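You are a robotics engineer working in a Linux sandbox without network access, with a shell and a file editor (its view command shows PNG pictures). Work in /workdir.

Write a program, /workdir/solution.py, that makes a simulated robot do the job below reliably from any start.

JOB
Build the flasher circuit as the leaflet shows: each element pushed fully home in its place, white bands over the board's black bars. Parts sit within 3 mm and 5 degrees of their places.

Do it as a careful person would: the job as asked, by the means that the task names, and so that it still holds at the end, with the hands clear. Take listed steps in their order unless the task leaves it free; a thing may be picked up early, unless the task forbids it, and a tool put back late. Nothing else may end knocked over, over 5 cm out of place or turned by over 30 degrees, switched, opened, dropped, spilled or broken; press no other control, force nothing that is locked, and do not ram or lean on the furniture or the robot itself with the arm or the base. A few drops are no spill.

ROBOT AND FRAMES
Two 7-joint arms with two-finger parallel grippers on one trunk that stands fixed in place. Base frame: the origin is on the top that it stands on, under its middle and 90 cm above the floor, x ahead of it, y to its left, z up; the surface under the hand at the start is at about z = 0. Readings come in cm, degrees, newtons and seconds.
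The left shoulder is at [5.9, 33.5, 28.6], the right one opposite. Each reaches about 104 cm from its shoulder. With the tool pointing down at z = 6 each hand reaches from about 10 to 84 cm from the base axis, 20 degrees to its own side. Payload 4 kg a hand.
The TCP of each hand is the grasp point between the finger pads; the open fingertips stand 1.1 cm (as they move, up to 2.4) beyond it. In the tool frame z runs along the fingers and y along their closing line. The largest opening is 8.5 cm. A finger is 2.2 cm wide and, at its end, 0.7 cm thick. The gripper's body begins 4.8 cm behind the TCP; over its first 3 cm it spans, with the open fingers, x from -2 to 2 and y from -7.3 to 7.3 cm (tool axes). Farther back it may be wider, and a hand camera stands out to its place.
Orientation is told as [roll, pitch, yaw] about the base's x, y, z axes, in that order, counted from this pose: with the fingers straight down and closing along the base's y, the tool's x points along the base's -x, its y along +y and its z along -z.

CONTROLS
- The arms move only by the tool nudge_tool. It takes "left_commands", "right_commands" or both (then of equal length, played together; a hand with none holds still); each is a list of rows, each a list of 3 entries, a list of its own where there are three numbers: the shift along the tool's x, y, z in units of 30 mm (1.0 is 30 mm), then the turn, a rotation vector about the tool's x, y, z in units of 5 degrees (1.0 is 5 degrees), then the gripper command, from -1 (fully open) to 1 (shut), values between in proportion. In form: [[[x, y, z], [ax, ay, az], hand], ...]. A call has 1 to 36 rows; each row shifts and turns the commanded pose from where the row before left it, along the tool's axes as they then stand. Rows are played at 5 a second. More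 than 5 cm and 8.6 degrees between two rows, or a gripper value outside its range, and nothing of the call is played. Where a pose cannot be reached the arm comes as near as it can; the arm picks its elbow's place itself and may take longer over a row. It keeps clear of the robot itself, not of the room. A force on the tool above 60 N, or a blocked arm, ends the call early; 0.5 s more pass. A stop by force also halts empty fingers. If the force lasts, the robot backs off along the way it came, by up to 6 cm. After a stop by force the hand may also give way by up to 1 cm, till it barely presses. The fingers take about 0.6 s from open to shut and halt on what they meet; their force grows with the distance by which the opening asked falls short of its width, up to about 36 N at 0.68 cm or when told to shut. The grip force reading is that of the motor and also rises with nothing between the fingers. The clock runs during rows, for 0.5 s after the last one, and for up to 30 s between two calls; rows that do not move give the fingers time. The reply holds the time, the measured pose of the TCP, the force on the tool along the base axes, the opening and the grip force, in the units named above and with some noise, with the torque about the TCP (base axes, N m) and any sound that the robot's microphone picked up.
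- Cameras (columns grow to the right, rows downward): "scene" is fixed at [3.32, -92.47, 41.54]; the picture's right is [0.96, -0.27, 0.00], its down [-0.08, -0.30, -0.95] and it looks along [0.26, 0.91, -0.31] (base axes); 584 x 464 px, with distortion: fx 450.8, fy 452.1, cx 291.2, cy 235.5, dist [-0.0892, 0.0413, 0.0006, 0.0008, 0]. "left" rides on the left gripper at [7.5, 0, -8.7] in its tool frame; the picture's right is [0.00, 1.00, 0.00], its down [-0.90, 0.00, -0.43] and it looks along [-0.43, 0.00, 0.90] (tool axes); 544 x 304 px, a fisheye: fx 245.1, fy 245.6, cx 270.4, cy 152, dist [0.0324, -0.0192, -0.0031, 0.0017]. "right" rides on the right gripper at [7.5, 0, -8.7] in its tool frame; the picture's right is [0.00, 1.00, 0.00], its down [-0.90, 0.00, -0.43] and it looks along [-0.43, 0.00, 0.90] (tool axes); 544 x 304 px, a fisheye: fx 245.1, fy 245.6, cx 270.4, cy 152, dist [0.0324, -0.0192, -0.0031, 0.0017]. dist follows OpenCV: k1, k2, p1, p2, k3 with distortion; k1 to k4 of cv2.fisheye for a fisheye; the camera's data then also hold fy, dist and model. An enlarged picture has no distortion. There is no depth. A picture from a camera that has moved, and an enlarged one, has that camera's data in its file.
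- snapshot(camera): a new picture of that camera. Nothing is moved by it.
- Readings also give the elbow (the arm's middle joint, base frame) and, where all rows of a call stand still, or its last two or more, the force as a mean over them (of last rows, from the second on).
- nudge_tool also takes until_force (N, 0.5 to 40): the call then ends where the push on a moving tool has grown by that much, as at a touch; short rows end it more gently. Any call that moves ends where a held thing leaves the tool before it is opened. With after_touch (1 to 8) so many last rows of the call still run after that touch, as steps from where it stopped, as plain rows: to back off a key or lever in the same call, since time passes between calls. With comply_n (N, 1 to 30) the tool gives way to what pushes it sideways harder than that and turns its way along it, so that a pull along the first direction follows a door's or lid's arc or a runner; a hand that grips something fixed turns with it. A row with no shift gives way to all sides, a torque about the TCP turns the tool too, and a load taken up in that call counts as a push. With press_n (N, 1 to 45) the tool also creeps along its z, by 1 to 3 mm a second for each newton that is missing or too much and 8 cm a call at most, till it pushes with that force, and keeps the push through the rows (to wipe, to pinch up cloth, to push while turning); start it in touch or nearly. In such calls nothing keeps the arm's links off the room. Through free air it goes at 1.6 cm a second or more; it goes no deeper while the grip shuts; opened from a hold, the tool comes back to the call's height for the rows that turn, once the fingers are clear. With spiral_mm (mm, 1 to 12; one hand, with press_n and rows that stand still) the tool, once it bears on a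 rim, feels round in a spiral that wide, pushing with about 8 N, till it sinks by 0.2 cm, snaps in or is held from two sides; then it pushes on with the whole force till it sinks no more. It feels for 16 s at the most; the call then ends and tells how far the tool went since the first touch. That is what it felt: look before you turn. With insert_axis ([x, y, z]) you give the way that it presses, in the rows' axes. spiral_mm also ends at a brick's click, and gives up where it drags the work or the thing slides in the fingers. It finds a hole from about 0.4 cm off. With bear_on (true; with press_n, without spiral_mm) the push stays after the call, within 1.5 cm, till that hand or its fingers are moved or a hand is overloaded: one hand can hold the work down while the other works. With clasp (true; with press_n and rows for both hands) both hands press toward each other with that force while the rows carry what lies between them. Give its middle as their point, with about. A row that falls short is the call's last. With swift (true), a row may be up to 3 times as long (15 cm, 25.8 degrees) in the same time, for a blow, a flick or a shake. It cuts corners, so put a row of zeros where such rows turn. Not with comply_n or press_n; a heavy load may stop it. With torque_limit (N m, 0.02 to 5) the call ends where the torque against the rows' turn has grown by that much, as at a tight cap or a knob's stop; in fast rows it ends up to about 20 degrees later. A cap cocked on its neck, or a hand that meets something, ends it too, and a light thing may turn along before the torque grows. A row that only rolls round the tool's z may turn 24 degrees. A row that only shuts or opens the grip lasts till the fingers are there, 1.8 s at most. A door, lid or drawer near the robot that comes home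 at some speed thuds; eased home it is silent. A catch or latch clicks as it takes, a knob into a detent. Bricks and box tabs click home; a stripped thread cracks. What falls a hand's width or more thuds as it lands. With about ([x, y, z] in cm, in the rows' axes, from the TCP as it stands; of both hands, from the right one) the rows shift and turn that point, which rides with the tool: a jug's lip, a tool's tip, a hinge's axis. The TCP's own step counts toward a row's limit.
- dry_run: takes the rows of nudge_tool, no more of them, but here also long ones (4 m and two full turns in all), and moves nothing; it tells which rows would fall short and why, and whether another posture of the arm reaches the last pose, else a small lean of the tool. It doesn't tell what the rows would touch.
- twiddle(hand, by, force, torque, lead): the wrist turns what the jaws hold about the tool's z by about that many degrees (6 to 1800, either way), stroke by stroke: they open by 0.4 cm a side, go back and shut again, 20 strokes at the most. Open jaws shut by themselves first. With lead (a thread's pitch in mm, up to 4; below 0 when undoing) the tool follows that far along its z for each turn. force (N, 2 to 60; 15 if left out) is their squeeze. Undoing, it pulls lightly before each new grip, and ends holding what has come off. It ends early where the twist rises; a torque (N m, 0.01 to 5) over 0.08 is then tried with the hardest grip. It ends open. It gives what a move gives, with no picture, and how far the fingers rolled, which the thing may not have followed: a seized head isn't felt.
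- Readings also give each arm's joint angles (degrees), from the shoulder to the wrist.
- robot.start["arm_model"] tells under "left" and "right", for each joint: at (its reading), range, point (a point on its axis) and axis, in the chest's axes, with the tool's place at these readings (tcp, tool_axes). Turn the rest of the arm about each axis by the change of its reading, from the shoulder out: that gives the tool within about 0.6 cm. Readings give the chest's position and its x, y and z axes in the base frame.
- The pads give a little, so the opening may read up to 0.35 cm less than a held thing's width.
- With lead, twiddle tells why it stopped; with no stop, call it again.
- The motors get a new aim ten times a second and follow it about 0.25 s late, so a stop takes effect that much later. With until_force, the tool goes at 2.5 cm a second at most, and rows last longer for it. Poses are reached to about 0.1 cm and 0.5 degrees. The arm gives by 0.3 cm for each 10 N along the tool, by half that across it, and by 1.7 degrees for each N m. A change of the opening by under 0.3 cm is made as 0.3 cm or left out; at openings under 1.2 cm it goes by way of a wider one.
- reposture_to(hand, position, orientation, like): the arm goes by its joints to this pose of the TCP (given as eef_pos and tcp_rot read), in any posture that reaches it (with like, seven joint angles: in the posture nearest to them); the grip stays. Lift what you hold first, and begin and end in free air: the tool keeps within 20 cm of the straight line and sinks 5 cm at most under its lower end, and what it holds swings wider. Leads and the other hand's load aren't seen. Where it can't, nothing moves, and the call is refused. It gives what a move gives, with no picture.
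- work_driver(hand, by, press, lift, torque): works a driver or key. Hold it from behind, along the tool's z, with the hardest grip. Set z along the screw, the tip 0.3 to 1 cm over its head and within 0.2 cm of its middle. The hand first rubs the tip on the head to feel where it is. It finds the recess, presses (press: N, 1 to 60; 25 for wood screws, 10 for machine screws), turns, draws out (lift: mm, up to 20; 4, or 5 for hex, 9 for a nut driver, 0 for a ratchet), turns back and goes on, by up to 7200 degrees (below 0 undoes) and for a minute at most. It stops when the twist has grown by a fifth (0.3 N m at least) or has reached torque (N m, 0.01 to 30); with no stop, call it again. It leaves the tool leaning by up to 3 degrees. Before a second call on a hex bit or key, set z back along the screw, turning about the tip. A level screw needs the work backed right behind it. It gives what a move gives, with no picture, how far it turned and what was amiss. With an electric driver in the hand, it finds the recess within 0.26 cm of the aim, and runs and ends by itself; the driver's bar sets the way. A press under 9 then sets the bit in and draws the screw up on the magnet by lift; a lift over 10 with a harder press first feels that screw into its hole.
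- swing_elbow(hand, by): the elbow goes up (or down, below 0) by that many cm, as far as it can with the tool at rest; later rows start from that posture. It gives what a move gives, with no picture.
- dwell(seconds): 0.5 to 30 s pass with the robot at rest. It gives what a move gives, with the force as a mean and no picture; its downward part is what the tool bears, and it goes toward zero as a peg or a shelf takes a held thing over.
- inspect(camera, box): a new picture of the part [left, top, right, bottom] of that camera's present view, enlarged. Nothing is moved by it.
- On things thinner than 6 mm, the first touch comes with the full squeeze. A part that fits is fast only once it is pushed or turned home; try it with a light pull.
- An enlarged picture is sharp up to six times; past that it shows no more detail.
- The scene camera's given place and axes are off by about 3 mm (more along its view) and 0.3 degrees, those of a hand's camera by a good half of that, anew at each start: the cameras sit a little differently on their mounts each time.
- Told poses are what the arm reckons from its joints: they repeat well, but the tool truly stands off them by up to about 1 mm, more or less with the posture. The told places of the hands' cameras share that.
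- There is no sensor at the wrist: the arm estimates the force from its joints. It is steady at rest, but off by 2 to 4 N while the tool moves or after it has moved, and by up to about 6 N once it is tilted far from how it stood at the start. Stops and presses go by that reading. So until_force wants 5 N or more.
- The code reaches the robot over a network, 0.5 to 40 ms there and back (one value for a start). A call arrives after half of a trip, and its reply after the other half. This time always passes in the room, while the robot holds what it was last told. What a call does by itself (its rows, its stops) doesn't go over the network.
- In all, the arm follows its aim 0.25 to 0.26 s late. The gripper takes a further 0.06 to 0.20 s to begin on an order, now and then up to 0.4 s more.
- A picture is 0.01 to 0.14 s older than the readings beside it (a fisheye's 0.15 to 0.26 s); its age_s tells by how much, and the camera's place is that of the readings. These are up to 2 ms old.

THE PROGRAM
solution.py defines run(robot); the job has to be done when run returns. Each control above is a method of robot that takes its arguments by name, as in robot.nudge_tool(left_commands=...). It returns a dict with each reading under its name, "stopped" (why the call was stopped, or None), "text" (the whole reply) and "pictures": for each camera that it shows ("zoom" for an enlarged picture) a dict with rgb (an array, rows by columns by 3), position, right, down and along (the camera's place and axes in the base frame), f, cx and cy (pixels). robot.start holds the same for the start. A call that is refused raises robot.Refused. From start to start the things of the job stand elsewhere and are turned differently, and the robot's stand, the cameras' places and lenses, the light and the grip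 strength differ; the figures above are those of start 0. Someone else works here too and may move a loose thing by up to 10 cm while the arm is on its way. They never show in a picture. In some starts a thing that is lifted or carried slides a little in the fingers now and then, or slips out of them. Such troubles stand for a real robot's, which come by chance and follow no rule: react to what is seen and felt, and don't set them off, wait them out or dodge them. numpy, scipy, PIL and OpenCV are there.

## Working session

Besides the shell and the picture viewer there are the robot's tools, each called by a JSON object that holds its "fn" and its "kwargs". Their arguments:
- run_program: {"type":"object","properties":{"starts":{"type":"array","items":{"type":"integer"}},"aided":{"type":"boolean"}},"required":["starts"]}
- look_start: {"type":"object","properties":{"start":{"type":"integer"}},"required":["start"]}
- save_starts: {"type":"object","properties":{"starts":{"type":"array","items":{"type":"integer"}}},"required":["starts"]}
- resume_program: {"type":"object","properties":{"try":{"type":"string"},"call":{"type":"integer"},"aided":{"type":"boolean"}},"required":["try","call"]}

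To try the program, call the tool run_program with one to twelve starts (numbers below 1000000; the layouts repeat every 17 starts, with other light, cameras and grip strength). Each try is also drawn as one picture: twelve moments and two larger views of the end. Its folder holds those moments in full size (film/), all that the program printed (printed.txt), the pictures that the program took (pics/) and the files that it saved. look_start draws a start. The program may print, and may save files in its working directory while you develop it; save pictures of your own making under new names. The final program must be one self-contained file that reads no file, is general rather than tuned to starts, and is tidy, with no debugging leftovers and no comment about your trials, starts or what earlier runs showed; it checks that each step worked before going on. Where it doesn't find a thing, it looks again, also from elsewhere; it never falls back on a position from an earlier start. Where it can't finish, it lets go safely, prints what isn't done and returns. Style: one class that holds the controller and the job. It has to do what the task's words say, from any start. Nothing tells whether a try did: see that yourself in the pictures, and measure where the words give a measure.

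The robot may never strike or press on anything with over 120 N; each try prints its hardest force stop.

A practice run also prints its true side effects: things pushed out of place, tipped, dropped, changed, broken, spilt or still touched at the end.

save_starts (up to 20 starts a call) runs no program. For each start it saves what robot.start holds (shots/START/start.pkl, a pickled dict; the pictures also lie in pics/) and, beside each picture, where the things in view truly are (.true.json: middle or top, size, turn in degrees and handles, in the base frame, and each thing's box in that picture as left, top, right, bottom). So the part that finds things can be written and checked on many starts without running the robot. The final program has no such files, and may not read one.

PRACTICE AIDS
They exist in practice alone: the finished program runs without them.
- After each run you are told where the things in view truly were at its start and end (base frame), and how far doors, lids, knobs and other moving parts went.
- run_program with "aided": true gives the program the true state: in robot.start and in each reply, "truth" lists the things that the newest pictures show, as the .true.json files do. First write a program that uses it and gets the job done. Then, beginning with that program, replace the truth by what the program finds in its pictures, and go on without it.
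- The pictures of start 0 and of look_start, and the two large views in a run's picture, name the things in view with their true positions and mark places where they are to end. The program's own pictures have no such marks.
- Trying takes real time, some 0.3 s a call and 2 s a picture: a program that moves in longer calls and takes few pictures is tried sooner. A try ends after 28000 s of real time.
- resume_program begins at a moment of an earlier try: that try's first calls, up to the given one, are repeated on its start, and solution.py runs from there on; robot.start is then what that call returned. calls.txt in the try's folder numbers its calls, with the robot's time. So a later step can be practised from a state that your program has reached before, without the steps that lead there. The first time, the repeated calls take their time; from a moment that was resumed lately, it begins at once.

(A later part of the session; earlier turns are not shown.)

```bash
cd /workdir/dev; cat p6_grasp.py
```

```text
    # ---- picking up ----

    def hold(self, kind, spin):
        """The tool's pose in an element's frame when the fingers hold it from above, ready to plug it in."""
        half = HALF[kind]
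        return turn(z=spin) @ shift(z=0.7 - half[2] + 0.15 * half[2] + self.tip(2 * half[1])) @ pose_of(DOWN)

    def raw_grasps(self, part):
        """Ways to set the fingers round an element, whatever stands near it: tool poses, openings and uses.

        An element that is taken by its faces from its top can be plugged in, one that is taken by its ends can
        be passed to the other hand, and any other must first be put down where there is room.
        """
        half, grasps = HALF[part.kind], []
        slews = [(0, 0), (0, 0.25), (0, -0.25), (0, 0.5), (0, -0.5), (0.26, 0), (-0.26, 0), (0.5, 0), (-0.5, 0)]
        margins = [(0.7, 0.7), (0.35, 0.35), (0.18, 0.8), (0.8, 0.18)]
        table = itertools.product(np.radians([0, 15, -15, 30, -30, 45, -45]), slews, (2.3, 1.65, 1.4, 1.1, 0.8),
                                  (0, 0.5, -0.5, 1.0, -1.0), margins)
        pitch, roll, yaw, depth, offset, near, far = np.array([(a, *b, c, d, *e) for a, b, c, d, e in table]).T
        outline = np.vstack([carry(*[pose, corners_of(size)]) for pose, size in self.part_boxes(part.kind, np.eye(4))])
        pad = np.mgrid[-0.96:0.96:8j, 0:1, -3.5:-0.1:12j].reshape(3, -1).T
        for family, axes in enumerate(CUBE_TURNS):
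            if (part.pose[2, :3] @ axes[:, 2]) > -0.3 or axes[:, 1].sum() < 0:
                continue
            extent, closing = np.abs(axes.T) @ half, np.abs(axes[:, 1]).argmax()
            tips = shift(offset, 0, depth - extent[2]) @ turn(y=pitch)
            touching = (np.abs(carry(tips, pad)) <= extent + (0, 1, 0)).all(-1).mean(1) * 8.2
            tips = pose_of(axes) @ tips @ turn(x=roll, z=yaw)
            across = carry(inverse(tips), outline)[..., 1]
            low, high = across.min(1) - near, across.max(1) + far
            width = 2 * extent[1] + PIN_LENGTH * (closing == 2)
            tools = part.pose @ tips @ shift(0, (low + high) / 2, -self.tip(width))
            lean = np.arccos(np.clip(-tools[:, 2, 2], -1, 1))
            square = (roll == 0) & (yaw == 0) & (touching > 1.7)
            towards_top = (np.swapaxes(axes @ turn(y=pitch)[:, :3, :3], 1, 2) @ UP)[:, 2]
            plug = square & (towards_top < -0.99) & (extent[1] == half[1]) & (closing < 2) & (np.abs(offset) < 0.6)
            plug &= (depth > 1.0) & (depth < 2 * half[2] - 0.45)
            handing = square & (np.abs(towards_top - 0.25) < 0.52) & (extent[1] == half[0]) & (np.abs(offset) < 0.6)
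            cost = np.where(plug, 0.0, np.where(handing, 1.0, 4.0)) + 0.6 * np.maximum(3.3 - touching, 0) + lean ** 2
            cost += 1.2 * np.abs(pitch) + 4 * np.abs(roll) + 3 * np.abs(yaw) + 0.7 * np.abs(offset)
            cost += 1.2 * (0.7 - np.minimum(near, far)) + 1.0 * (closing == 2)
            for miss in self.misses:
                apart = length(tools[:, :3, 3] - miss[:3, 3]) / 0.8
                cost += 2.5 * np.exp(-apart ** 2 - (1 - (tools[:, :3, 1] @ miss[:3, 1]) ** 2) / 0.06)
            usable = (touching > 0.9) & (lean < 1.0) & (high - low < 8.0) & ((closing < 2) | (depth > 1.0))
            grasps += [Record(cost=cost[i], tool=tools[i], opening=high[i] - low[i], width=width,
                              family=(family, pitch[i]), use="plug" if plug[i] else "pass" if handing[i] else "move")
                       for i in np.nonzero(usable)[0]]
        return sorted(grasps, key=lambda grasp: grasp.cost)

    def grasps(self, part):
        """The grasps for which the fingers have room, the best first."""
        boxes = self.obstacles(part.pose[:3, 3], 7.5, part)
        ready, corners = [], np.array(list(itertools.product((-1.1, 1.1), (-0.7, 0.7), (0.0,))))
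        for grasp in self.raw_grasps(part):
            while ready and ready[0].cost <= grasp.cost:
                yield ready.pop(0)
            shut = corners + np.sign(corners) * (0, grasp.width / 2, 0) + UP * self.tip(grasp.width)
            if distance_to(boxes, carry(grasp.tool, shut)).min() > 0.0 and carry(grasp.tool, shut)[:, 2].min() > 0.2:
                clear = self.hand_clearance(grasp.tool, grasp.opening, boxes[1:], fingers_only=True)
                if clear > 0.08:
                    grasp.cost += 12 * max(0.45 - clear, 0) ** 1.5
                    bisect.insort(ready, grasp, key=lambda entry: entry.cost)
        yield from ready

    def plan_grasp(self, part, pluggers):
        """The best grasp that a hand can reach, with the hand and the posture from which it comes down.

        A grasp that would leave the element in none of the hands that can plug it in only serves to move it.
        """
        boxes, plans, tried = self.obstacles(part.pose[:3, 3], 25, part), [], set()
        for grasp in self.grasps(part):
            if plans and grasp.cost > min(plan.cost for plan in plans) - 0.2:
                break
            for hand, spin in itertools.product(HANDS, (0, np.pi)):
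                tool = grasp.tool @ turn(z=spin)
                hover = tool @ shift(z=-HOVER)
                body = carry(tool, self.hand_points(grasp.opening))[self.hand_points(grasp.opening)[:, 2] < -2.0]
                if (hand, spin, grasp.family) in tried or distance_to(boxes, body).min() < 0.5:
                    continue
                tried.add((hand, spin, grasp.family))
                postures = self.postures(hand, hover, between(hover, tool, 2.0), count=12)
                if len(postures):
                    awkward = grasp.use == "plug" and hand not in pluggers or grasp.use == "pass" and not (
                        OTHER[hand] in pluggers and self.receptions(part.kind, part.pose, tool, grasp.width, 0.4))
                    cost = grasp.cost + 0.4 * self.strain(hand, postures[:1])[0] + 3.0 * awkward
                    plans.append(Record(hand=hand, tool=tool, hover=hover, postures=postures, cost=cost,
                                        width=grasp.width, opening=grasp.opening, use="move" if awkward else grasp.use))
        return min(plans, key=lambda plan: plan.cost, default=None)

    def approach(self, plan, point):
        """Brings a hand over an element by way of a look from the side, and gives the pictures."""
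        hand, views = plan.hand, []
        self.park(OTHER[hand])
        self.set_gap(hand, plan.opening)
        asides = plan.hover @ pose_of(position=[(-3, 9, 0), (-3, -9, 0), (-8, 0, -1), (2, 8, -4), (2, -8, -4)])
        for aside in sorted(asides, key=lambda aside: length(aside[:2, 3] - self.spot(0, 0)[:2])):
            way = np.vstack([between(aside, plan.hover), between(plan.hover, plan.tool, 2.0)])
            if self.travel(hand, aside, way):
                views.append(self.picture(hand, point, 5.5))
                break
        there = self.line(hand, plan.hover, rest=2) if views else self.travel(hand, plan.hover, postures=plan.postures)
        return views + [self.picture(hand, point, 5.5)] if there else []

    def refresh(self, part, views):
        """Brings what is known of a loose element up to date. Tells whether it is still the same one."""
        seen = self.identify(part.kind, views, part.pose[:3, 3], part)
        if seen is None or seen.merit < 0.58:
            self.phantoms.append(part.pose[:3, 3])
            self.search(part.pose[:3, 3])
            return False
        same = seen.kind == part.kind
        if seen.top_sure < 0.15 < part.top_sure and same:
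            twins = seen.pose @ self.twins(part.kind)
            seen.pose = twins[angle_of(inverse(part.pose) @ twins).argmin()]
        vars(part).update(vars(seen))
        return same

    def pick(self, part, pluggers):
        """Looks closely at a loose element and lifts it. Gives the plan that it was taken by, or None."""
        plan = self.plan_grasp(part, pluggers)
        if plan is None or plan.cost > HARD:
            if not self.refresh(part, self.look_round(part.pose[:3, 3], 21.0, 6.0)):
                return None
            self.clear_hands()
            plan = self.plan_grasp(part, pluggers)
            if (plan is None or plan.cost > HARD) and self.drag(part):
                return None
        for _ in range(3):
            if plan is None:
                return None
            views = self.approach(plan, part.pose[:3, 3])
            if not views:
                self.misses.append(plan.tool)
                return None
            if not self.refresh(part, views):
                return None
            before, plan = plan, self.plan_grasp(part, pluggers)
            if plan is not None and plan.hand == before.hand:
                change = inverse(before.hover) @ plan.hover
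                way = np.vstack([between(before.hover, plan.hover), between(plan.hover, plan.tool, 2.0)])
                if length(change[:3, 3]) < 4 and angle_of(change) < 0.6:
                    if self.can_go_on(plan.hand, self.joints(plan.hand), way)[0]:
                        return plan if self.grab(part, plan) else None
        return None

    def grab(self, part, plan):
        """Goes down round an element, shuts the fingers and lifts it. Tells whether it came along."""
        hand = plan.hand
        self.set_gap(hand, plan.opening)
        self.play(hand, [plan.hover, plan.tool @ shift(z=-4)], rest=1)
        self.settle(hand, plan.tool @ shift(z=-4), within=0.08, rounds=1)
        if self.line(hand, self.aim[hand] @ shift(z=4), step=0.5, until_force=TOUCH):
            self.set_gap(hand, 0)
            askew = plan.use == "move" and 1.2 < self.gap(hand) < plan.opening - 0.1
            self.take_on(hand, part, part.pose, self.gap(hand) if askew else plan.width)
            if self.holding(hand):
                self.line(hand, shift(z=3) @ self.aim[hand], step=0.6, until_force=30)
                self.line(hand, shift(z=HOVER) @ plan.tool, step=2.0)
                return self.holding(hand)
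            self.held[hand] = None
            self.parts.append(part)
            self.set_gap(hand, max(plan.opening, self.gap(hand) + 0.5))
        print("The %s hand missed the %s and tries again." % (hand, part.kind))
        self.misses.append(plan.tool)
        self.line(hand, plan.hover, step=2.0)
        return False

    def take_on(self, hand, part, pose, width):
        """Notes that a hand has shut on an element, which the pads have squared up and centred."""
        in_hand, closing = inverse(self.tool(hand)) @ pose, np.array([0.0, 1.0, 0.0])
        axis = in_hand[:3, np.abs(in_hand[1, :3]).argmax()]
        part.in_hand, part.width = aligned(in_hand, axis * np.sign(axis[1]), closing), width
        part.in_hand[1, 3] = PIN_LENGTH / 2 * part.in_hand[1, 2]
        self.held[hand] = part
        self.parts = [other for other in self.parts if other is not part]

    def gauge(self, hand, views):
        """Finds from pictures how an element sits in the fingers. Tells whether it could."""
        part, tool = self.held[hand], self.tool(hand)
        pose, covers = tool @ part.in_hand, [(tool @ box, half) for box, half in self.hand_boxes(self.gap(hand))[:8]]
        patches = self.patches(views, part.kind, pose[:3, 3], covers, detail=32.0)
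        if not patches:
            return False
        found, part.merit = self.polish(patches, part.kind, pose, (0.12, 0.04, 0.12, 0.003, 0.02, 0.003), tool,
                                        trust=0.004 if len(patches) > 1 else 0.015)
        if len(patches) > 1:
            slid, _ = best_of(self.polish(patches, part.kind, tool @ turn(y=tilt) @ part.in_hand,
                                          (0.45, 0.04, 0.45, 0.003, 0.15, 0.003), tool) for tilt in (0, 0.3, -0.3))
            slid, merit = self.polish(patches, part.kind, slid, (0.1, 0.04, 0.1, 0.003, 0.03, 0.003), tool)
            found, part.merit = best_of([(found, part.merit), (slid, merit - 0.04)])
        else:
            part.top_sure = 0.5
        if part.merit > 0.3:
            part.in_hand = inverse(tool) @ self.orient(patches, part, found, covers)
        return part.merit > 0.3

    # ---- putting down ----

    def crowding(self, points, without=None):
        """How hard it is to get at things in some points: close to others, near tall ones or out of easy reach."""
        cost = np.maximum(6.5 - distance_to(self.obstacles(without=without)[1:], points), 0)
        cost += 0.2 * np.maximum(13 - distance_to(self.tall_things(), points + 8 * UP), 0)
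        return cost + 0.1 * np.maximum(length(points - (36, 0, 1)) - 22, 0)

    def free_spots(self, near):
        """Points of the table with room all round them: first those that are near, roomy and easy for both arms."""
        points = carry(self.board, np.mgrid[-24:25:2.0, -36:46:2.0, 1 - BOARD[2]:2 - BOARD[2]].reshape(3, -1).T)
        points = points[(points[:, 0] > 14) & (points[:, 0] < 60)]
        cost = self.crowding(points) + 0.02 * length(points - near)
        for miss in self.misses:
            cost += np.exp(-(length((points - miss[:3, 3])[:, :2]) / 5) ** 2)
        spots = []
        for point in points[np.argsort(cost)]:
            if all(length(point - spot) > 6 for spot in spots) and len(spots) < 12:
                spots.append(point)
        return spots

    def put_down(self, hand):
        """Lays what a hand holds on a free part of the table, as level as the hand can bring it."""
        part, options = self.held[hand], []
        level = [np.array([0, side, 0]) for side in (-1, 1)]
        if part.kind == "transistor":
            level += [np.array([side, 0, 0]) for side in (-1, 1)] + [UP]
        upright = aligned(self.aim[hand], self.aim[hand][:3, 2], -UP)
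        for axis in level:
            rising = (upright @ part.in_hand)[:3, :3] @ axis
            lean = np.arccos(np.clip(rising[2], -1, 1))
            tilt = unit(np.cross(rising, UP)) * (lean if lean < 0.9 else 0.7)
            options.append((turn(*tilt) @ pose_of(upright[:3, :3]), 0.3 * axis[2] - lean))
        points = np.vstack([carry(pose, corners_of(half)) for pose, half in self.part_boxes(part.kind, part.in_hand)])
        for attitude in (best_of(options)[0], pose_of(upright[:3, :3])):
            lowest = carry(attitude, np.vstack([points, self.hand_points(self.gap(hand))]))[:, 2].min()
            spots = self.free_spots(self.aim[hand][:3, 3])
            for spot, spin in itertools.product(spots, (0, 0.8, -0.8, 1.6, -1.6, np.pi)):
                if self.gap(hand) < 0.25:
                    return
                part.width, goal = self.gap(hand), shift(spot[0], spot[1], -lowest) @ turn(z=spin) @ attitude
                above = shift(z=6.5) @ goal
                if self.hand_clearance(goal, part.width + 1.4, self.obstacles(spot, 25)[1:]) > 1.0:
                    if self.travel(hand, above, between(above, goal, 2.0)):
                        self.line(hand, shift(z=3.0) @ goal)
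                        self.line(hand, shift(z=-0.3) @ goal, step=0.3, until_force=6)
                        return

    def let_go(self, hand):
        """Opens a hand, draws it back and looks for the element that was in it, further and further afield."""
        part, self.held[hand] = self.held[hand], None
        point = (self.tool(hand) @ part.in_hand)[:3, 3]
        if self.gap(hand) < 0.25:
            print("The %s slipped out of the %s hand and is looked for." % (part.kind, hand))
        self.set_gap(hand, min(8.5, self.gap(hand) + 1.4))
        if point[2] < 7:
            self.line(hand, self.aim[hand] @ shift(z=-HOVER), step=2.0)
        self.set_gap(hand, 8.5)
        self.search(point)
        if self.missing(part.kind):
            self.search(point, 20.0)
        if self.missing(part.kind):
            self.look_over()

    def get_rid(self, hand):
        """Frees a hand, whether the element is still in it or has slipped out."""
        if self.held[hand] is not None and self.gap(hand) > 0.25:
            self.put_down(hand)
        if self.held[hand] is not None and (self.gap(hand) < 0.25 or self.tool(hand)[2, 3] < 8):
            self.let_go(hand)

    # ---- sliding out of corners ----

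    def slides(self, part):
        """The shifts along which an element is free to slide toward more room, the best first."""
        centre, grid = part.pose[:3, 3], np.mgrid[-1:1:3j, -1:1:3j, -1:1:3j].reshape(3, -1).T
        outline = np.vstack([carry(pose, grid * half) for pose, half in self.part_boxes(part.kind, part.pose)])
        boxes = [box for box in self.obstacles(centre, 16, part)
                 if carry(box[0], corners_of(box[1]))[:, 2].max() > outline[:, 2].min() + 0.5]
        moves = np.array([[far * np.cos(angle), far * np.sin(angle), 0]
                          for far in (3.0, 5.5, 8.0, 11.0) for angle in np.arange(24) * np.pi / 12])
        clear = distance_to(boxes, outline + np.linspace(0, 1, 12)[:, None, None, None] * moves[:, None]).min(-1)
        free = (clear > np.minimum(clear[0], 0.4) - 0.2).all(0) & (centre[0] + moves[:, 0] > min(centre[0], 10))
        gain = self.crowding(centre[None], part) - self.crowding(centre + moves, part) - 0.04 * length(moves)
        return [moves[index] for index in np.argsort(-gain) if free[index] and gain[index] > 0.1]

    def plan_drags(self, part):
        """Ways to slide an element under the shut fingertips: the hand, its pose at the touch and the shift."""
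        top = part.pose[:3, 3] + UP * (HALF[part.kind] / np.maximum(np.abs(part.pose[2, :3]), 1e-6)).min()
        points, boxes, touches = self.hand_points(0), self.obstacles(top, 35, part), []
        for lean, bearing, spin in itertools.product((0, 0.3, 0.55, 0.8, 1.0), range(12), range(4)):
            attitude = turn(z=bearing * np.pi / 6) @ turn(y=lean) @ turn(z=spin * np.pi / 2) @ pose_of(DOWN)
            outside = carry(attitude, points)
            touch = shift(*top - outside[outside[:, 2] < outside[:, 2].min() + 0.05].mean(0)) @ attitude
            clear = distance_to(boxes, carry(touch, points))
            clear = min(3 * clear.min(), clear[points[:, 2] < -2].min())
            if clear > 0.7 and (lean > 0 or spin == 0):
                touches.append((lean - 0.3 * min(clear, 2.5), touch))
        touches.sort(key=lambda option: option[0])
        for move in self.slides(part)[:8]:
            for _, touch in touches[:40]:
                hover, path = touch @ shift(z=-HOVER), between(touch, shift(*move) @ touch, 1.5)
                if distance_to(boxes, carry(np.vstack([path, between(touch, hover, 2.0)]), points)).min() > 0.2:
                    for hand in sorted(HANDS, key=lambda hand: -SIDE[hand] * top[1]):
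                        way = np.vstack([between(hover, touch, 2.0), path])
                        postures = self.postures(hand, hover, way, count=12)
                        if len(postures):
                            yield Record(hand=hand, tool=touch, hover=hover, way=way, postures=postures, move=move)

    def drag(self, part):
        """Slides an element that the fingers can't get round into the open. Tells whether it was tried."""
        for plan in itertools.islice(self.plan_drags(part), 3):
            hand = plan.hand
            self.set_gap(hand, 0)
            if self.travel(hand, plan.hover, plan.way, plan.postures):
                self.line(hand, plan.tool @ shift(z=-2.5), step=2.0, rest=1)
                self.settle(hand, plan.tool @ shift(z=-2.5), within=0.08, rounds=1)
                if self.line(hand, self.aim[hand] @ shift(z=2.0), step=0.5, until_force=TOUCH):
                    if not self.line(hand, shift(z=-1.3) @ self.aim[hand], step=0.15, until_force=5):
                        start = shift(z=-0.25) @ self.tool(hand)
                        self.play(hand, [start], rest=1)
                        self.line(hand, shift(*plan.move) @ start, step=0.4, until_force=20)
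                self.line(hand, shift(z=1.0) @ self.aim[hand])
                self.line(hand, self.aim[hand] @ shift(z=-HOVER), step=2.0)
                self.set_gap(hand, 8.5)
                self.search(part.pose[:3, 3] + plan.move / 2, 11.0)
                return True
        return False

    # ---- passing from hand to hand ----

    def offers(self, giver):
        """Tool poses that hold an element's top out to the other hand, with each hand leaning to its own side."""
        in_hand = self.held[giver].in_hand
        across, down = unit(in_hand[2, :3] + UP), unit(in_hand[2, :3] - UP)
        own = np.column_stack([np.cross(across, down), across, down])
        goal = np.array([[SIDE[giver], 0, 0], [0, -SIDE[giver], 0], [0, 0, -1.0]])
        for x, z, spin in ((32, 13, 0), (36, 17, 0), (34, 20, 0.35), (34, 20, -0.35), (40, 24, 0)):
            yield shift(x, 0, z) @ turn(z=spin) @ pose_of(goal @ own.T) @ inverse(in_hand)

    def receptions(self, kind, pose, tool, gap, margin=0.2):
        """The tool poses in which a hand can take an element without touching the hand that has it."""
        boxes = [(tool @ box, half) for box, half in self.hand_boxes(gap)]
        goals = [pose @ self.hold(kind, spin) for spin in np.arange(0, 4, 1 if kind == "transistor" else 2) * np.pi / 2]
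        return [goal for goal in goals if self.hand_clearance(goal, 2 * HALF[kind][1] + 1.6, boxes) > margin]

    def takings(self, giver):
        part, tool = self.held[giver], self.tool(giver)
        return self.receptions(part.kind, tool @ part.in_hand, tool, self.gap(giver))

    def meet(self, giver):
        """Brings both hands to the middle, the empty one a little way off the element's top."""
        taker = OTHER[giver]
        self.set_gap(taker, 2 * HALF[self.held[giver].kind][1] + 1.6)
        for offer in self.offers(giver):
            self.park(taker)
            if self.travel(giver, offer, between(offer, offer @ shift(z=-HOVER), 2.0)):
                options = []
                for goal in self.takings(giver):
                    hover = goal @ shift(z=-HOVER)
                    postures = self.postures(taker, hover, between(hover, goal, 2.0))
                    if len(postures):
                        options.append((self.strain(taker, postures[:1])[0], hover, goal, postures))
                for _, hover, goal, postures in sorted(options, key=lambda option: option[0]):
                    if self.travel(taker, hover, between(hover, goal, 2.0), postures):
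                        return self.holding(giver)
            if not self.holding(giver):
                break
        return False

    def hand_over(self, giver):
        """Passes an element to the other hand, which takes it by its faces. Tells whether that hand has it."""
        part, taker = self.held[giver], OTHER[giver]
        for _ in range(3):
            if not self.meet(giver):
                return False
            point = (self.tool(giver) @ part.in_hand)[:3, 3]
            if not self.gauge(giver, [self.picture(hand, point, 4.2) for hand in HANDS]):
                return False
            goals = [goal for goal in self.takings(giver) if angle_of(inverse(self.aim[taker]) @ goal) < 0.5]
            if goals and self.holding(giver):
                break
        else:
            return False
        goal = goals[0]
        self.play(taker, [goal @ shift(z=-HOVER), goal @ shift(z=-3)], rest=1)
        self.settle(taker, goal @ shift(z=-3), within=0.08, rounds=1)
        if self.line(taker, self.aim[taker] @ shift(z=3), step=0.5, until_force=TOUCH) and self.holding(giver):
            pose, width = self.tool(giver) @ part.in_hand, 2 * HALF[part.kind][1]
            self.set_gap(taker, 0)
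            if -0.55 < self.gap(taker) - width < 0.3:
                self.held[giver] = None
                self.set_gap(giver, part.width + 1.6)
                self.take_on(taker, part, pose, width)
                self.line(giver, self.aim[giver] @ shift(z=-HOVER), step=2.0)
                self.park(giver)
                return True
            self.set_gap(taker, max(width, self.gap(taker)) + 1.6)
        self.line(taker, goal @ shift(z=-HOVER), step=2.0)
        return False
```

```bash
cd /workdir/dev; cat p5_scene.py
```

```text
    # ---- what stands on the table ----

    def from_above(self, views, points, read):
        """The mean of what the views show at points of the room, and whether any of them sees each."""
        total, count = np.zeros((2,) + points.shape[:-1], np.float32)
        for view in views:
            small, shown = self.labelled(view), self.in_sight(view, points)
            total[shown] += sample(np.float32(read(small)), self.project(small, points[shown]))
            count += shown
        return total / np.maximum(count, 1), count > 0

    def find_fixtures(self, views):
        """Finds the racks, the other kit's tray, the leaflets and the walls."""
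        step, floor = 0.5, self.board @ shift(z=-BOARD[2])
        xs, ys = np.arange(-30, 30, step), np.arange(-56, 62, step)
        grid = carry(floor, np.stack(np.meshgrid(xs, ys, [0.0], indexing="ij"), -1)[:, :, 0])
        wood, _ = self.from_above(views, grid + 1.5 * UP, lambda small: small.labels == NAMES.index("wood"))
        table, _ = self.from_above(views, grid, lambda small: small.labels == NAMES.index("table"))
        bright, seen = self.from_above(views, grid, lambda small: small.tones[..., 2])

        self.slabs, fixtures = [], []
        for kind in ("tray", "rack", "rack"):
            half, options = HALF[kind], []
            for spin in np.radians(np.arange(-40, 41, 5)):
                window = np.mgrid[-18:18.1:step, -18:18.1:step].transpose(1, 2, 0) @ turn(z=spin)[:2, :2]
                beyond = (np.abs(window) - half[:2]).max(-1)
                inner, outer = np.abs(beyond + 1) < 1, np.abs(beyond - 1) < 1
                kernel = inner / inner.sum() - outer / outer.sum()
                match = cv2.filter2D(wood, -1, kernel, borderType=cv2.BORDER_CONSTANT)
                row, column = np.unravel_index(match.argmax(), match.shape)
                options.append((floor @ shift(xs[row], ys[column], half[2]) @ turn(z=spin), match.max()))
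            pose, merit = best_of(options)
            if merit > 0.5:
                patches = self.patches(views, kind, pose[:3, 3], [self.board_box()], detail=10.0, most=8)
                pose = self.polish(patches, kind, pose, (0.3, 0.3, 0, 0, 0, 0.03), count=50)[0]
                wood[distance_to([(pose, half)], grid) < 1] = 0
                self.slabs.append((pose, half))
                if kind == "tray":
                    fixtures += [block(pose, (-13.2, -6.6, 0), (13.2, 4.4, 5.2)),
                                 block(pose, (-14, -60, 0), (14, -1.5, 14))]

        rise = np.clip(np.roll(bright, -1, 0) - np.roll(bright, 1, 0), -0.1, 0.25) * seen * np.roll(seen, -1, 0)
        row = np.where(xs > BOARD[0] / 2 + 2, rise[:, np.abs(ys) < BOARD[1] / 2].mean(1), -1).argmax()
        edge = np.pad((rise[row - 1:row + 2].max(0) - 0.12) * seen[row], int(LEAFLET[1] / step))
        for _ in range(2):
            match = ndimage.uniform_filter1d(edge, int(LEAFLET[1] / step), mode="constant")
            middle = ys[0] - LEAFLET[1] + step * match.argmax()
            if match.max() > 0.01:
                frame = floor @ shift(xs[row] - step / 2, middle) @ turn(y=LEAFLET_LEAN)
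                fixtures.append(block(frame, (0, -LEAFLET[1] / 2 - 0.7, 0), (12, LEAFLET[1] / 2 + 0.7, LEAFLET[2])))
                edge[np.abs(np.arange(len(edge)) - match.argmax()) * step < LEAFLET[1] / 2 + 3] = -0.1
        self.fixtures = self.slabs + fixtures + [block(floor, (xs[row] + LEAFLET[0], -199, 0), (199, 199, 199))]

        bare = (np.median(table[np.abs(xs) < 15], 0) > 0.6) | (ys < 42)
        self.wall = max(46.0, grid[len(xs) // 2, np.argmin(np.r_[bare[:-1], False]), 1] - 1.0)

    def bodies(self):
        return [(part.pose, HALF[part.kind]) for part in self.parts]

    def supports(self):
        """The boxes on top of which an element may lie."""
        return self.slabs + [self.board_box()] + [(part.pose, HALF[part.kind]) for part in self.parts if part.seated]

    def tall_things(self):
        return [box for box in self.room() if box[0][2, 3] + box[1][2] > 3]

    def blobs(self, view):
        """Where a view shows patches of an element's colour and about its size: kinds and middles."""
        small, found = self.labelled(view), []
        for kind in KINDS:
            mask = (small.labels == NAMES.index(kind)).astype(np.uint8)
            for part in self.parts:
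                if part.seated and part.kind == kind:
                    self.blot(small, mask, carry(part.pose, corners_of(HALF[kind] + 0.15)))
            density = small.f / length(view.eye - self.ground(small, small.middle, 1.5))
            brush = np.ones((max(2, int(0.4 * density)),) * 2, np.uint8)
            mask = cv2.morphologyEx(cv2.morphologyEx(mask, cv2.MORPH_CLOSE, brush), cv2.MORPH_OPEN, brush)
            for contour in cv2.findContours(mask, cv2.RETR_EXTERNAL, cv2.CHAIN_APPROX_SIMPLE)[0]:
                outline = self.ground(small, cv2.convexHull(contour)[:, 0].astype(float), 1.7)[:, :2].astype(np.float32)
                area = cv2.contourArea(outline) / HALF[kind].prod() ** (2 / 3)
                if 1.4 < area < 16:
                    point = np.r_[cv2.minAreaRect(outline)[0], 1.7]
                    sight = point + np.outer(np.arange(0, 6, 0.25), (view.eye - point) / (view.eye[2] - point[2]))
                    clear = distance_to(self.supports(), sight - 1.6 * UP) > 0
                    point = sight[len(clear) - np.argmin(np.r_[clear[::-1], False]) if clear[-1] else 0]
                    if point[0] > 0 and not hidden_by(self.tall_things(), view.eye, point[None])[0]:
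                        found.append(Record(kind=kind, point=point, eye=view.eye))
        return found

    def identify(self, kind, views, point, known=None):
        """The element that the views show near a point, of a given kind or of one that is easily taken for it."""
        found, seated = [], [(part.pose, HALF[part.kind]) for part in self.parts if part.seated]
        for name in [kind] + [rival for family in LOOK_ALIKE if kind in family for rival in family if rival != kind]:
            wanted = any(place.kind == name and place.part is None for place in self.places)
            part = self.fit(name, views, point, known) if wanted and all(merit < 0.88 for _, merit in found) else None
            if part is not None and distance_to(seated, carry(part.pose, corners_of(HALF[name] - 0.5))).min() > 0:
                found.append((part, part.merit + 0.03 * (name == kind)))
        part = best_of(found)[0] if found else None
        return part if part is not None and part.merit > 0.48 else None

    def recognise(self, views, near=None, within=99.0):
        """Renews the list of loose elements, for all of the table or within a distance of a point."""
        def concerned(point):
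            return near is None or length((point - near)[:2]) < within

        def renewed(part):
            point = part.pose[None, :3, 3]
            return not part.seated and concerned(point[0]) and any(self.in_sight(view, point, 30)[0] for view in views)

        self.parts = [part for part in self.parts if not renewed(part)]
        blobs = [blob for view in views for blob in self.blobs(view) if concerned(blob.point)]
        points, kinds = np.reshape([blob.point for blob in blobs], (-1, 3)), np.array([blob.kind for blob in blobs])
        together = (length(points[:, None] - points) < 1.7) & (kinds[:, None] == kinds)
        open_ones = (distance_to(self.bodies(), points) > 0.4) & (distance_to(self.tall_things(), points) > 0.3)
        found = []
        while open_ones.any():
            group = together[((together & open_ones).sum(1) * open_ones).argmax()] & open_ones
            open_ones &= ~group
            part = self.identify(str(kinds[group][0]), views, np.median(points[group], 0))
            if part is not None and distance_to(self.tall_things(), part.pose[None, :3, 3])[0] > 0.6:
                found.append(part)
                if part.merit > 0.7:
                    open_ones &= distance_to([(part.pose, HALF[part.kind])], points) > 0.5
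        for part in sorted(found, key=lambda part: -part.merit):
            point = part.pose[:3, 3]
            if self.missing(part.kind):
                credible = part.merit > 0.62 or all(length(point - phantom) > 2.5 for phantom in self.phantoms)
            else:
                credible = part.merit > 0.7 and bool(self.loose(part.kind))
            if credible and distance_to(self.bodies(), point[None])[0] > 0.4:
                self.parts.append(part)

    def missing(self, kind):
        """Whether fewer elements of a kind are known than the circuit has."""
        known = self.parts + [part for part in self.held.values() if part is not None]
        return sum(part.kind == kind for part in known) < sum(place.kind == kind for place in self.places)

    # ---- looking round ----

    def spot(self, ahead, left, height=0.0):
        """A point told by the board's axes and its height over the table."""
        return carry(self.board, np.array([[ahead, left, height - BOARD[2]]]))[0]

    def heading(self):
        return np.arctan2(self.board[1, 0], self.board[0, 0])

    def scan(self, hand, height=42.0):
        """Pictures of all of the table on a hand's side."""
        views, side = [], SIDE[hand]
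        for ahead, aside in ((-14, 4), (-10, 28), (14, 28), (14, 4)):
            eye = self.spot(ahead, side * aside, height)
            eye[1] = min(eye[1], self.wall - 11)
            for reach in (-12, 10):
                target = self.spot(ahead + reach, side * aside + 4 * (side * aside > 10))
                views += self.look(hand, eye, target, WIDE_BOXES, headings=self.heading() + np.array([0, np.pi]))
        self.park(hand)
        return views

    def read_bars(self, views):
        """Turns the frame of each banded element's place so that its x points to the black bar."""
        bar = np.array(list(itertools.product((BAR - 0.1, BAR + 0.1), (-0.6, -0.4, 0.4, 0.6), (0,))))
        for place in self.places:
            points = carry(self.board @ place.frame, np.vstack([bar, -bar]))
            seen = [sample(self.grey(view), self.project(view, points)).reshape(2, -1).mean(1)
                    for view in views if self.in_sight(view, points).all()]
            if place.kind in BANDED and np.median([np.log(ahead / behind) for ahead, behind in seen] or [0]) > 0:
                place.frame = place.frame @ turn(z=np.pi)

    def survey(self):
        """Finds the board, calibrates the cameras on it, and finds everything on the table."""
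        for hand in HANDS[::-1]:
            self.park(OTHER[hand])
            views = [self.find_board(hand)]
            if views[0] is not None:
                break
        else:
            return False
        for hand in HANDS[::-1]:
            self.park(OTHER[hand])
            for quarter, (ahead, aside) in enumerate(((-2, 3), (0, 2), (2, 3))):
                eye, target = self.spot(ahead, SIDE[hand] * aside, 22), self.spot(0, SIDE[hand] * 3, BOARD[2])
                heading = self.heading() + np.pi - quarter * np.pi / 2
                views += self.look(hand, eye, target, radius=9, headings=[heading])
            views += self.scan(hand)
        self.calibrate(views)
        self.balance(views)
        self.read_bars(views)
        self.find_fixtures(views)
        self.recognise(views)
        return True

    def look_round(self, point, height, radius, count=3):
        """Pictures of a point from several sides, by the hand that is nearer to it or else by the other."""
        views = []
        for hand in sorted(HANDS, key=lambda hand: -SIDE[hand] * point[1]):
            self.park(OTHER[hand])
            for angle in self.random.uniform(0, 2 * np.pi) + np.arange(5) * 2.4:
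                eye = np.r_[point[:2], 0] + height * np.array([0.3 * np.cos(angle), 0.3 * np.sin(angle), 1])
                eye[:2] = np.clip(eye[:2], (13, -99), (99, self.wall - 8))
                views += self.look(hand, eye, point, radius=radius)
                if len(views) == count:
                    return views
        return views

    def search(self, point, within=14.0):
        """Looks round a point and renews what is known to lie there."""
        point = np.r_[point[:2], 1.0]
        self.recognise(self.look_round(point, 19.0 + within, within + 2), point, within)

    def look_over(self):
        """Looks over the whole table anew."""
        views, height = [], self.random.uniform(36, 44)
        for hand in HANDS:
            self.park(OTHER[hand])
            views += self.scan(hand, height)
        if len(views) > 20:
            self.find_fixtures(views)
        self.recognise(views)
```

```bash
cd /workdir/dev; cat p4_fit.py
```

```text
    # ---- fitting boxes to pictures ----

    def patches(self, views, kind, centre, covers, detail=20.0, most=4):
        """Cut-outs of the views that show a point best, each with a map of how well its colours suit a kind."""
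        radius, ranked, found = length(HALF[kind]) + 2.0, [], []
        probes = centre + corners_of(HALF[kind] if kind in SLABS else np.full(3, 0.7))
        for view in views:
            shown = (self.in_sight(view, probes) & ~hidden_by(covers, view.eye, probes)).mean()
            if shown > 0.2:
                ranked.append([shown ** 2 / length(view.eye - centre), view])
        while ranked and len(found) < most:
            view = ranked.pop(int(np.argmax([entry[0] for entry in ranked])))[1]
            for entry in ranked:
                entry[0] *= min(1.0, 0.3 + 2 * length(unit(entry[1].eye - centre) - unit(view.eye - centre)))
            density = view.f / max((centre - view.eye) @ view.pose[:3, 2], 5.0)
            low, high = (np.clip(self.project(view, centre) + side * radius * density, 0, view.rgb.shape[0])
                         for side in (-1, 1))
            patch = self.cut_out(view, low, high, min(1.0, detail / density))
            density = min(density, detail)
            unlike = self.unlikeness(patch)
            own = NAMES.index("wood" if kind in SLABS else kind)
            likeness = 0.5 + 0.5 * np.tanh((np.delete(unlike, own, -1).min(-1) - unlike[..., own]) / 1.5)
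            patch.image = np.dstack([patch.tones * (1.5, 1.5, 1), likeness]).astype(np.float32)
            brush = np.ones((int(0.12 * density) * 2 + 3,) * 2, np.uint8)
            patch.lines = np.tanh(cv2.morphologyEx(patch.image[..., 2].copy(), cv2.MORPH_TOPHAT, brush) / 0.3)
            for pose, half in covers:
                inner, eye = carry(inverse(pose), np.array([centre, view.eye]))
                face = np.argmax(np.abs(inner) - half)
                if eye[face] * np.sign(inner[face]) < half[face]:
                    self.blot(patch, patch.free, carry(pose, corners_of(half)))
            patch.free[[0, -1]] = patch.free[:, [0, -1]] = 0
            patch.grain = max(0.04, 1.3 / density)
            found.append(patch)
        return found

    def agreement(self, patches, kind, poses, reach=0.0):
        """How well the edges of a box in each pose lie on the edges and colours that the patches show."""
        half, along = HALF[kind], np.repeat(np.arange(3), 3)
        first, second = (along + 1) % 3, (along + 2) % 3
        signs = np.zeros((9, 3))
        signs[range(9), first], signs[range(9), second] = np.tile([[1, 1, -1], [1, -1, 1]], 3)
        axes, core = np.eye(3)[along], half - BEVEL
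        steps = axes[:, None] * (core[along, None] * np.linspace(-0.85, 0.85, 6))[..., None]
        widths = np.array([1.0, 0.35, 0.65, 0.65, 0.35, 1.0])
        total, weights = np.zeros((2, len(poses)))
        for patch in patches:
            eye = carry(inverse(poses), patch.eye[None])
            facing = np.abs(eye[:, 0]) > core
            faces = sum(facing[:, axis] * (signs[range(9), axis] > 0) * 1 for axis in (first, second))
            middles = signs * np.sign(eye) * core
            across = np.cross(axes, unit(middles - eye))
            weight = length(across) * half[along]
            across = unit(across) * np.sign((across * middles).sum(-1, keepdims=True))
            offsets = np.outer(np.maximum(reach * widths, patch.grain), (-1, 1)) + BEVEL * (faces == 1)[..., None, None]
            points = (middles[:, :, None] + steps)[..., None, :] + offsets[..., None] * across[:, :, None, None]
            pixels = self.project(patch, carry(poses, points.reshape(len(poses), -1, 3)))
            seen = sample(patch.image, pixels).reshape(len(poses), 9, 6, 2, 4)
            shown = sample(patch.free, pixels).reshape(len(poses), 9, 6, 2).min(-1) * weight[..., None]
            change = seen[..., 0, :] - seen[..., 1, :]
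            contrast = length(change[..., :3])
            contrast = contrast ** 2 / (contrast ** 2 + 0.02)
            outline = shown * (faces == 1)[..., None]
            total += (outline * (contrast + change[..., 3])).sum((1, 2)) / 2
            total += (shown * (faces == 2)[..., None] * (contrast - 0.25 + np.abs(change[..., 3]))).sum((1, 2)) / 3
            weights += outline.sum((1, 2))
            if kind == "transistor":
                total += outline.sum((1, 2)) * 0.45 * self.ring_seen(patch, poses, eye, reach)
        return total / (weights + 3 * half.sum() / 4)

    def ring_seen(self, patch, poses, eye, reach):
        """How much of a transistor's white ring shows on the broad face that each pose turns to the eye."""
        angles = np.linspace(0, 2 * np.pi, 16, endpoint=False)
        radii = RING + np.linspace(-0.5, 0.5, 5)[:, None] * reach
        ring = np.stack([radii * np.cos(angles), radii * np.sin(angles), 0 * radii * angles], -1).reshape(-1, 3)
        points = carry(poses, ring + UP * np.sign(eye) * HALF["transistor"])
        seen = sample(patch.lines, self.project(patch, points)).reshape(len(poses), 5, -1).max(1).mean(1)
        return np.maximum(seen - 0.35, 0) / 0.65 * np.clip(3 * np.abs(unit(eye)[:, 0, 2]) - 1, 0, 1)

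    def polish(self, patches, kind, pose, spread, frame=np.eye(4), rounds=10, count=90, trust=0.002):
        """The best pose near a given one, and its agreement; spread is the doubt along and about a frame's axes."""
        spread, pivot = np.asarray(spread, float), pose_of(frame[:3, :3], pose[:3, 3])
        mean, scatter, rest = np.zeros(6), np.eye(6), inverse(pivot) @ pose
        widest = min(0.45, 1.2 * max(spread[:3].max(), spread[3:].max() * HALF[kind].max()))
        for reach in np.geomspace(widest, 0.06, rounds):
            steps = mean + self.random.normal(size=(count, 6)) @ np.linalg.cholesky(scatter + 1e-6 * np.eye(6)).T
            merit = self.agreement(patches, kind, pivot @ twist(steps * spread) @ rest, reach)
            best = steps[np.argsort(trust * (steps ** 2) @ (spread > 0) - merit)[:count // 7]]
            scatter = 0.3 * scatter + 0.7 * (best - mean).T @ (best - mean) / len(best)
            mean = best.mean(0)
        pose = pivot @ twist(mean * spread) @ rest
        return pose, self.agreement(patches, kind, pose[None], 0.15)[0]

    def pins_seen(self, patches, kind, pose, covers):
        """Above zero where pins show as this pose has them, below zero where they should show and don't."""
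        depths = HALF[kind][2] + np.array([0.35, 0.6, 0.85, 1.1, 1.3])
        points = carry(pose, np.array([[x, y, -depth] for x, y in PINS[kind] for depth in depths]))
        total = 0.0
        for patch in patches:
            across = np.cross(pose[:3, 2], unit(points - patch.eye))
            offsets = np.array([-0.42, -0.12, 0, 0.12, 0.42])[:, None, None] * unit(across)
            pixels = self.project(patch, points + offsets)
            seen = sample(patch.image, pixels)[..., :3]
            ridge = (length(seen[1:4] - (seen[0] + seen[4]) / 2) - 0.6 * length(seen[0] - seen[4])).max(0).clip(0)
            shown = sample(patch.free, pixels).min(0)
            shown *= ~hidden_by(covers + [(pose, HALF[kind] + 0.1)], patch.eye, points)
            total += (shown * length(across) ** 2 * (ridge ** 2 / (ridge ** 2 + 0.012) - 0.35)).mean()
        return total / len(patches)

    def print_seen(self, patches, kind, pose):
        """Above zero where the white band or a transistor's symbol shows as this pose has it, below where not."""
        if kind == "transistor":
            strokes = np.array(SYMBOL, float)
            bright = np.vstack([np.linspace(start, end, 6)[1:-1] for start, end in strokes])
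            aside = np.repeat(unit(strokes[:, 1] - strokes[:, 0]) @ [[0, 1], [-1, 0]], 4, axis=0)
            spots = bright + np.array([-0.24, -0.06, 0, 0.06, 0.24])[:, None, None] * aside
        elif kind in BANDED:
            band = np.array(list(itertools.product(1.8 - BAND * np.array([0.35, 0.7]), (-0.6, -0.35, 0.35, 0.6))))
            spots = np.stack([band, -band])
        else:
            return 0.0
        points = carry(pose @ shift(z=HALF[kind][2]), np.pad(spots, ((0, 0), (0, 0), (0, 1))))
        total = weights = 0.0
        for patch in patches:
            pixels = self.project(patch, points)
            tones = sample(patch.tones, pixels)
            if kind == "transistor":
                lead = (tones[1:4, :, 2].max(0) - tones[[0, 4], :, 2].mean(0)) / 0.4
            else:
                lead = (length(tones[1, :, :2]) - length(tones[0, :, :2])) / 0.35
            weight = sample(patch.free, pixels).min(0) * max(unit(patch.eye - points[0, 0]) @ pose[:3, 2] - 0.25, 0)
            total, weights = total + (weight * (np.tanh(lead) - 0.4)).mean(), weights + weight.mean()
        return total / (weights + 0.1)

    @staticmethod
    def twins(kind):
        """The turns that take an element's body into itself."""
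        return pose_of(CUBE_TURNS[np.abs(np.abs(CUBE_TURNS) @ HALF[kind] - HALF[kind]).max(1) < 0.11])

    def orient(self, patches, part, pose, covers):
        """Of the poses that fill the same box, the one that pins and print speak for.

        The element keeps how sure its top and its turn are, and what was sure before counts for the given pose.
        """
        kind, half, twins = part.kind, HALF[part.kind], self.twins(part.kind)
        poses = pose @ twins
        prints = np.array([self.print_seen(patches, kind, option) for option in poses])
        merit = np.array([self.pins_seen(patches, kind, option, covers) for option in poses]) + 0.8 * prints
        merit += min(part.top_sure, 0.5) * (twins[:, 2, 2] > 0.5)
        prints += min(part.turn_sure, 0.6) * (angle_of(twins) < 0.1)
        if part.in_hand is not None:
            merit -= np.abs(twins[:, 1, 2]) * (kind != "transistor")
        else:
            tips = carry(poses, np.c_[PINS[kind], np.full(len(PINS[kind]), -half[2] - PIN_LENGTH)])
            sockets = carry(self.board, np.vstack([self.sockets(place) for place in self.places]))
            astray = (length(tips[..., None, :2] - sockets[:, :2]).min(-1) > 0.5).any(1)
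            holed = (poses[:, 2, 2] > 0.95) & ~(astray & (distance_to([self.board_box()], tips).min(1) < 0))
            sunk = np.where(holed, tips[..., 2].min(1), distance_to(self.room(), tips).min(1))
            afloat = distance_to(self.room(), pose[None, :3, 3])[0] > half[2] + 0.7
            merit += np.minimum(sunk + 0.4, 0) - (0.1 + 0.3 * afloat) * (poses[:, 2, 2] < -0.8)
        same_top = poses[:, :3, 2] @ poses[merit.argmax(), :3, 2] > 0.5
        best, rival = np.argsort(np.where(same_top, angle_of(twins) / 1e3 - prints, 9))[:2]
        part.top_sure = merit.max() - merit[~same_top].max()
        part.turn_sure = prints[best] - prints[rival] if kind in KEYED else 1.0
        return poses[best]

    def rests(self, kind, point):
        """The level poses in which an element can rest near a point, but for its turn about the vertical."""
        half, supports = HALF[kind], [0.0]
        for pose, size in self.supports():
            if (np.abs(carry(inverse(pose), point[None])[0, :2]) < size[:2] + 1.5).all():
                supports.append(round(pose[2, 3] + size[2], 2))
        ways = [(turn(x=np.pi / 2), half[1]), (turn(), half[2])]
        ways += [(turn(), half[2] + PIN_LENGTH) if kind == "transistor" else (turn(y=np.pi / 2), half[0])]
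        return [shift(point[0], point[1], support + height) @ way for support in set(supports) for way, height in ways]

    def levelled(self, kind, pose):
        """The level resting pose that is nearly this one, if there is one."""
        axis = np.abs(pose[2, :3]).argmax()
        upward = pose[:3, axis] * np.sign(pose[2, axis])
        heights = np.array([rest[2, 3] for rest in self.rests(kind, pose[:3, 3])
                            if abs(np.abs(rest[2, :3]) @ HALF[kind] - HALF[kind][axis]) < 0.11])
        height = heights[np.abs(heights - pose[2, 3]).argmin()]
        if upward[2] < np.cos(np.radians(11)) or abs(height - pose[2, 3]) > 0.5:
            return None
        return aligned(pose_of(pose[:3, :3], np.r_[pose[:2, 3], height]), upward, UP)

    def fit(self, kind, views, point, known=None):
        """The element of a kind that the views show near a point; None if they show none."""
        covers = [box for box in self.obstacles(point, 25, known)[1:] if distance_to([box], point) > 0.3]
        patches = self.patches(views, kind, point, covers)
        if not patches:
            return None
        wide = 0.55 * HALF[kind][1]
        count = 5j if kind == "transistor" else 3j
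        grid = np.mgrid[-wide:wide:count, -wide:wide:count, 0:1, 0:1, 0:1, 0:np.pi:np.pi / 12].reshape(6, -1).T
        rays, seeds = np.array([unit(point - patch.eye) for patch in patches]), []
        for rest in self.rests(kind, point):
            pivot = shift(*point + (rays / rays[:, 2:]).mean(0) * (rest[2, 3] + 0.5 - point[2]) - 0.5 * UP)
            poses = pivot @ twist(grid) @ pose_of(rest[:3, :3])
            merit = self.agreement(patches, kind, poses, 0.45)
            seeds.append((merit.max(), poses[merit.argmax()]))
        seeds = [pose for _, pose in sorted(seeds, key=lambda seed: -seed[0])[:2]]
        before = [] if known is None else [known.pose]
        pose, merit = best_of(self.polish(patches, kind, seed, (0.3, 0.3, 0, 0, 0, 0.15), rounds=7, count=50)
                              for seed in seeds + (before if before and known.level else []))
        part = Record(kind=kind, in_hand=None, level=True, seated=False, merit=merit, top_sure=0.0, turn_sure=0.0)
        part.stereo = max(length(rays - rays[0])) > 0.2
        if part.stereo and 0.25 < merit < (1.2 if kind == "transistor" else 0.88):
            free, gain = self.fit_freely(patches, kind, [pose] + seeds + before)
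            level = self.levelled(kind, free)
            if gain > merit + 0.05 and level is not None:
                refit = self.polish(patches, kind, level, (0.1, 0.1, 0, 0, 0, 0.05))
                pose, part.merit = best_of([(pose, merit), refit])
            elif gain > merit + 0.05 and self.propped(kind, free, covers):
                pose, part.merit, part.level = free, gain, False
        part.pose = self.orient(patches, part, pose, covers)
        return part

    def fit_freely(self, patches, kind, seeds):
        """The best pose, tilted or not, near some seeds."""
        free, merit = self.polish(patches, kind, seeds[0], (0.2, 0.2, 0.3, 0.15, 0.15, 0.1), rounds=7, count=60)
        if merit > (1.1 if kind == "transistor" else 0.8):
            return free, merit
        tilts = turn(*0.6 * np.array([[1, -1, 0, 0], [0, 0, 1, -1], [0, 0, 0, 0]]))
        starts = [pose_of(tilt[:3, :3] @ seed[:3, :3], seed[:3, 3]) for seed in seeds[1:3] for tilt in tilts]
        rough, _ = best_of(self.polish(patches, kind, start, (0.3, 0.3, 0.4, 0.25, 0.25, 0.2), rounds=5, count=50)
                           for start in starts + seeds[3:])
        return best_of([(free, merit), self.polish(patches, kind, rough, (0.15,) * 3 + (0.1,) * 3)])

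    @staticmethod
    def propped(kind, pose, covers):
        """Whether something stands near enough to hold an element in a tilted pose, pins either way."""
        outside = np.mgrid[-1:1:5j, -1:1:5j, -1:1:5j].reshape(3, -1).T * HALF[kind]
        tips = [[x, y, side * (HALF[kind][2] + PIN_LENGTH)] for x, y in PINS[kind] for side in (-1, 1)]
        return distance_to(covers, carry(pose, np.vstack([outside, tips]))).min() < 0.4
```

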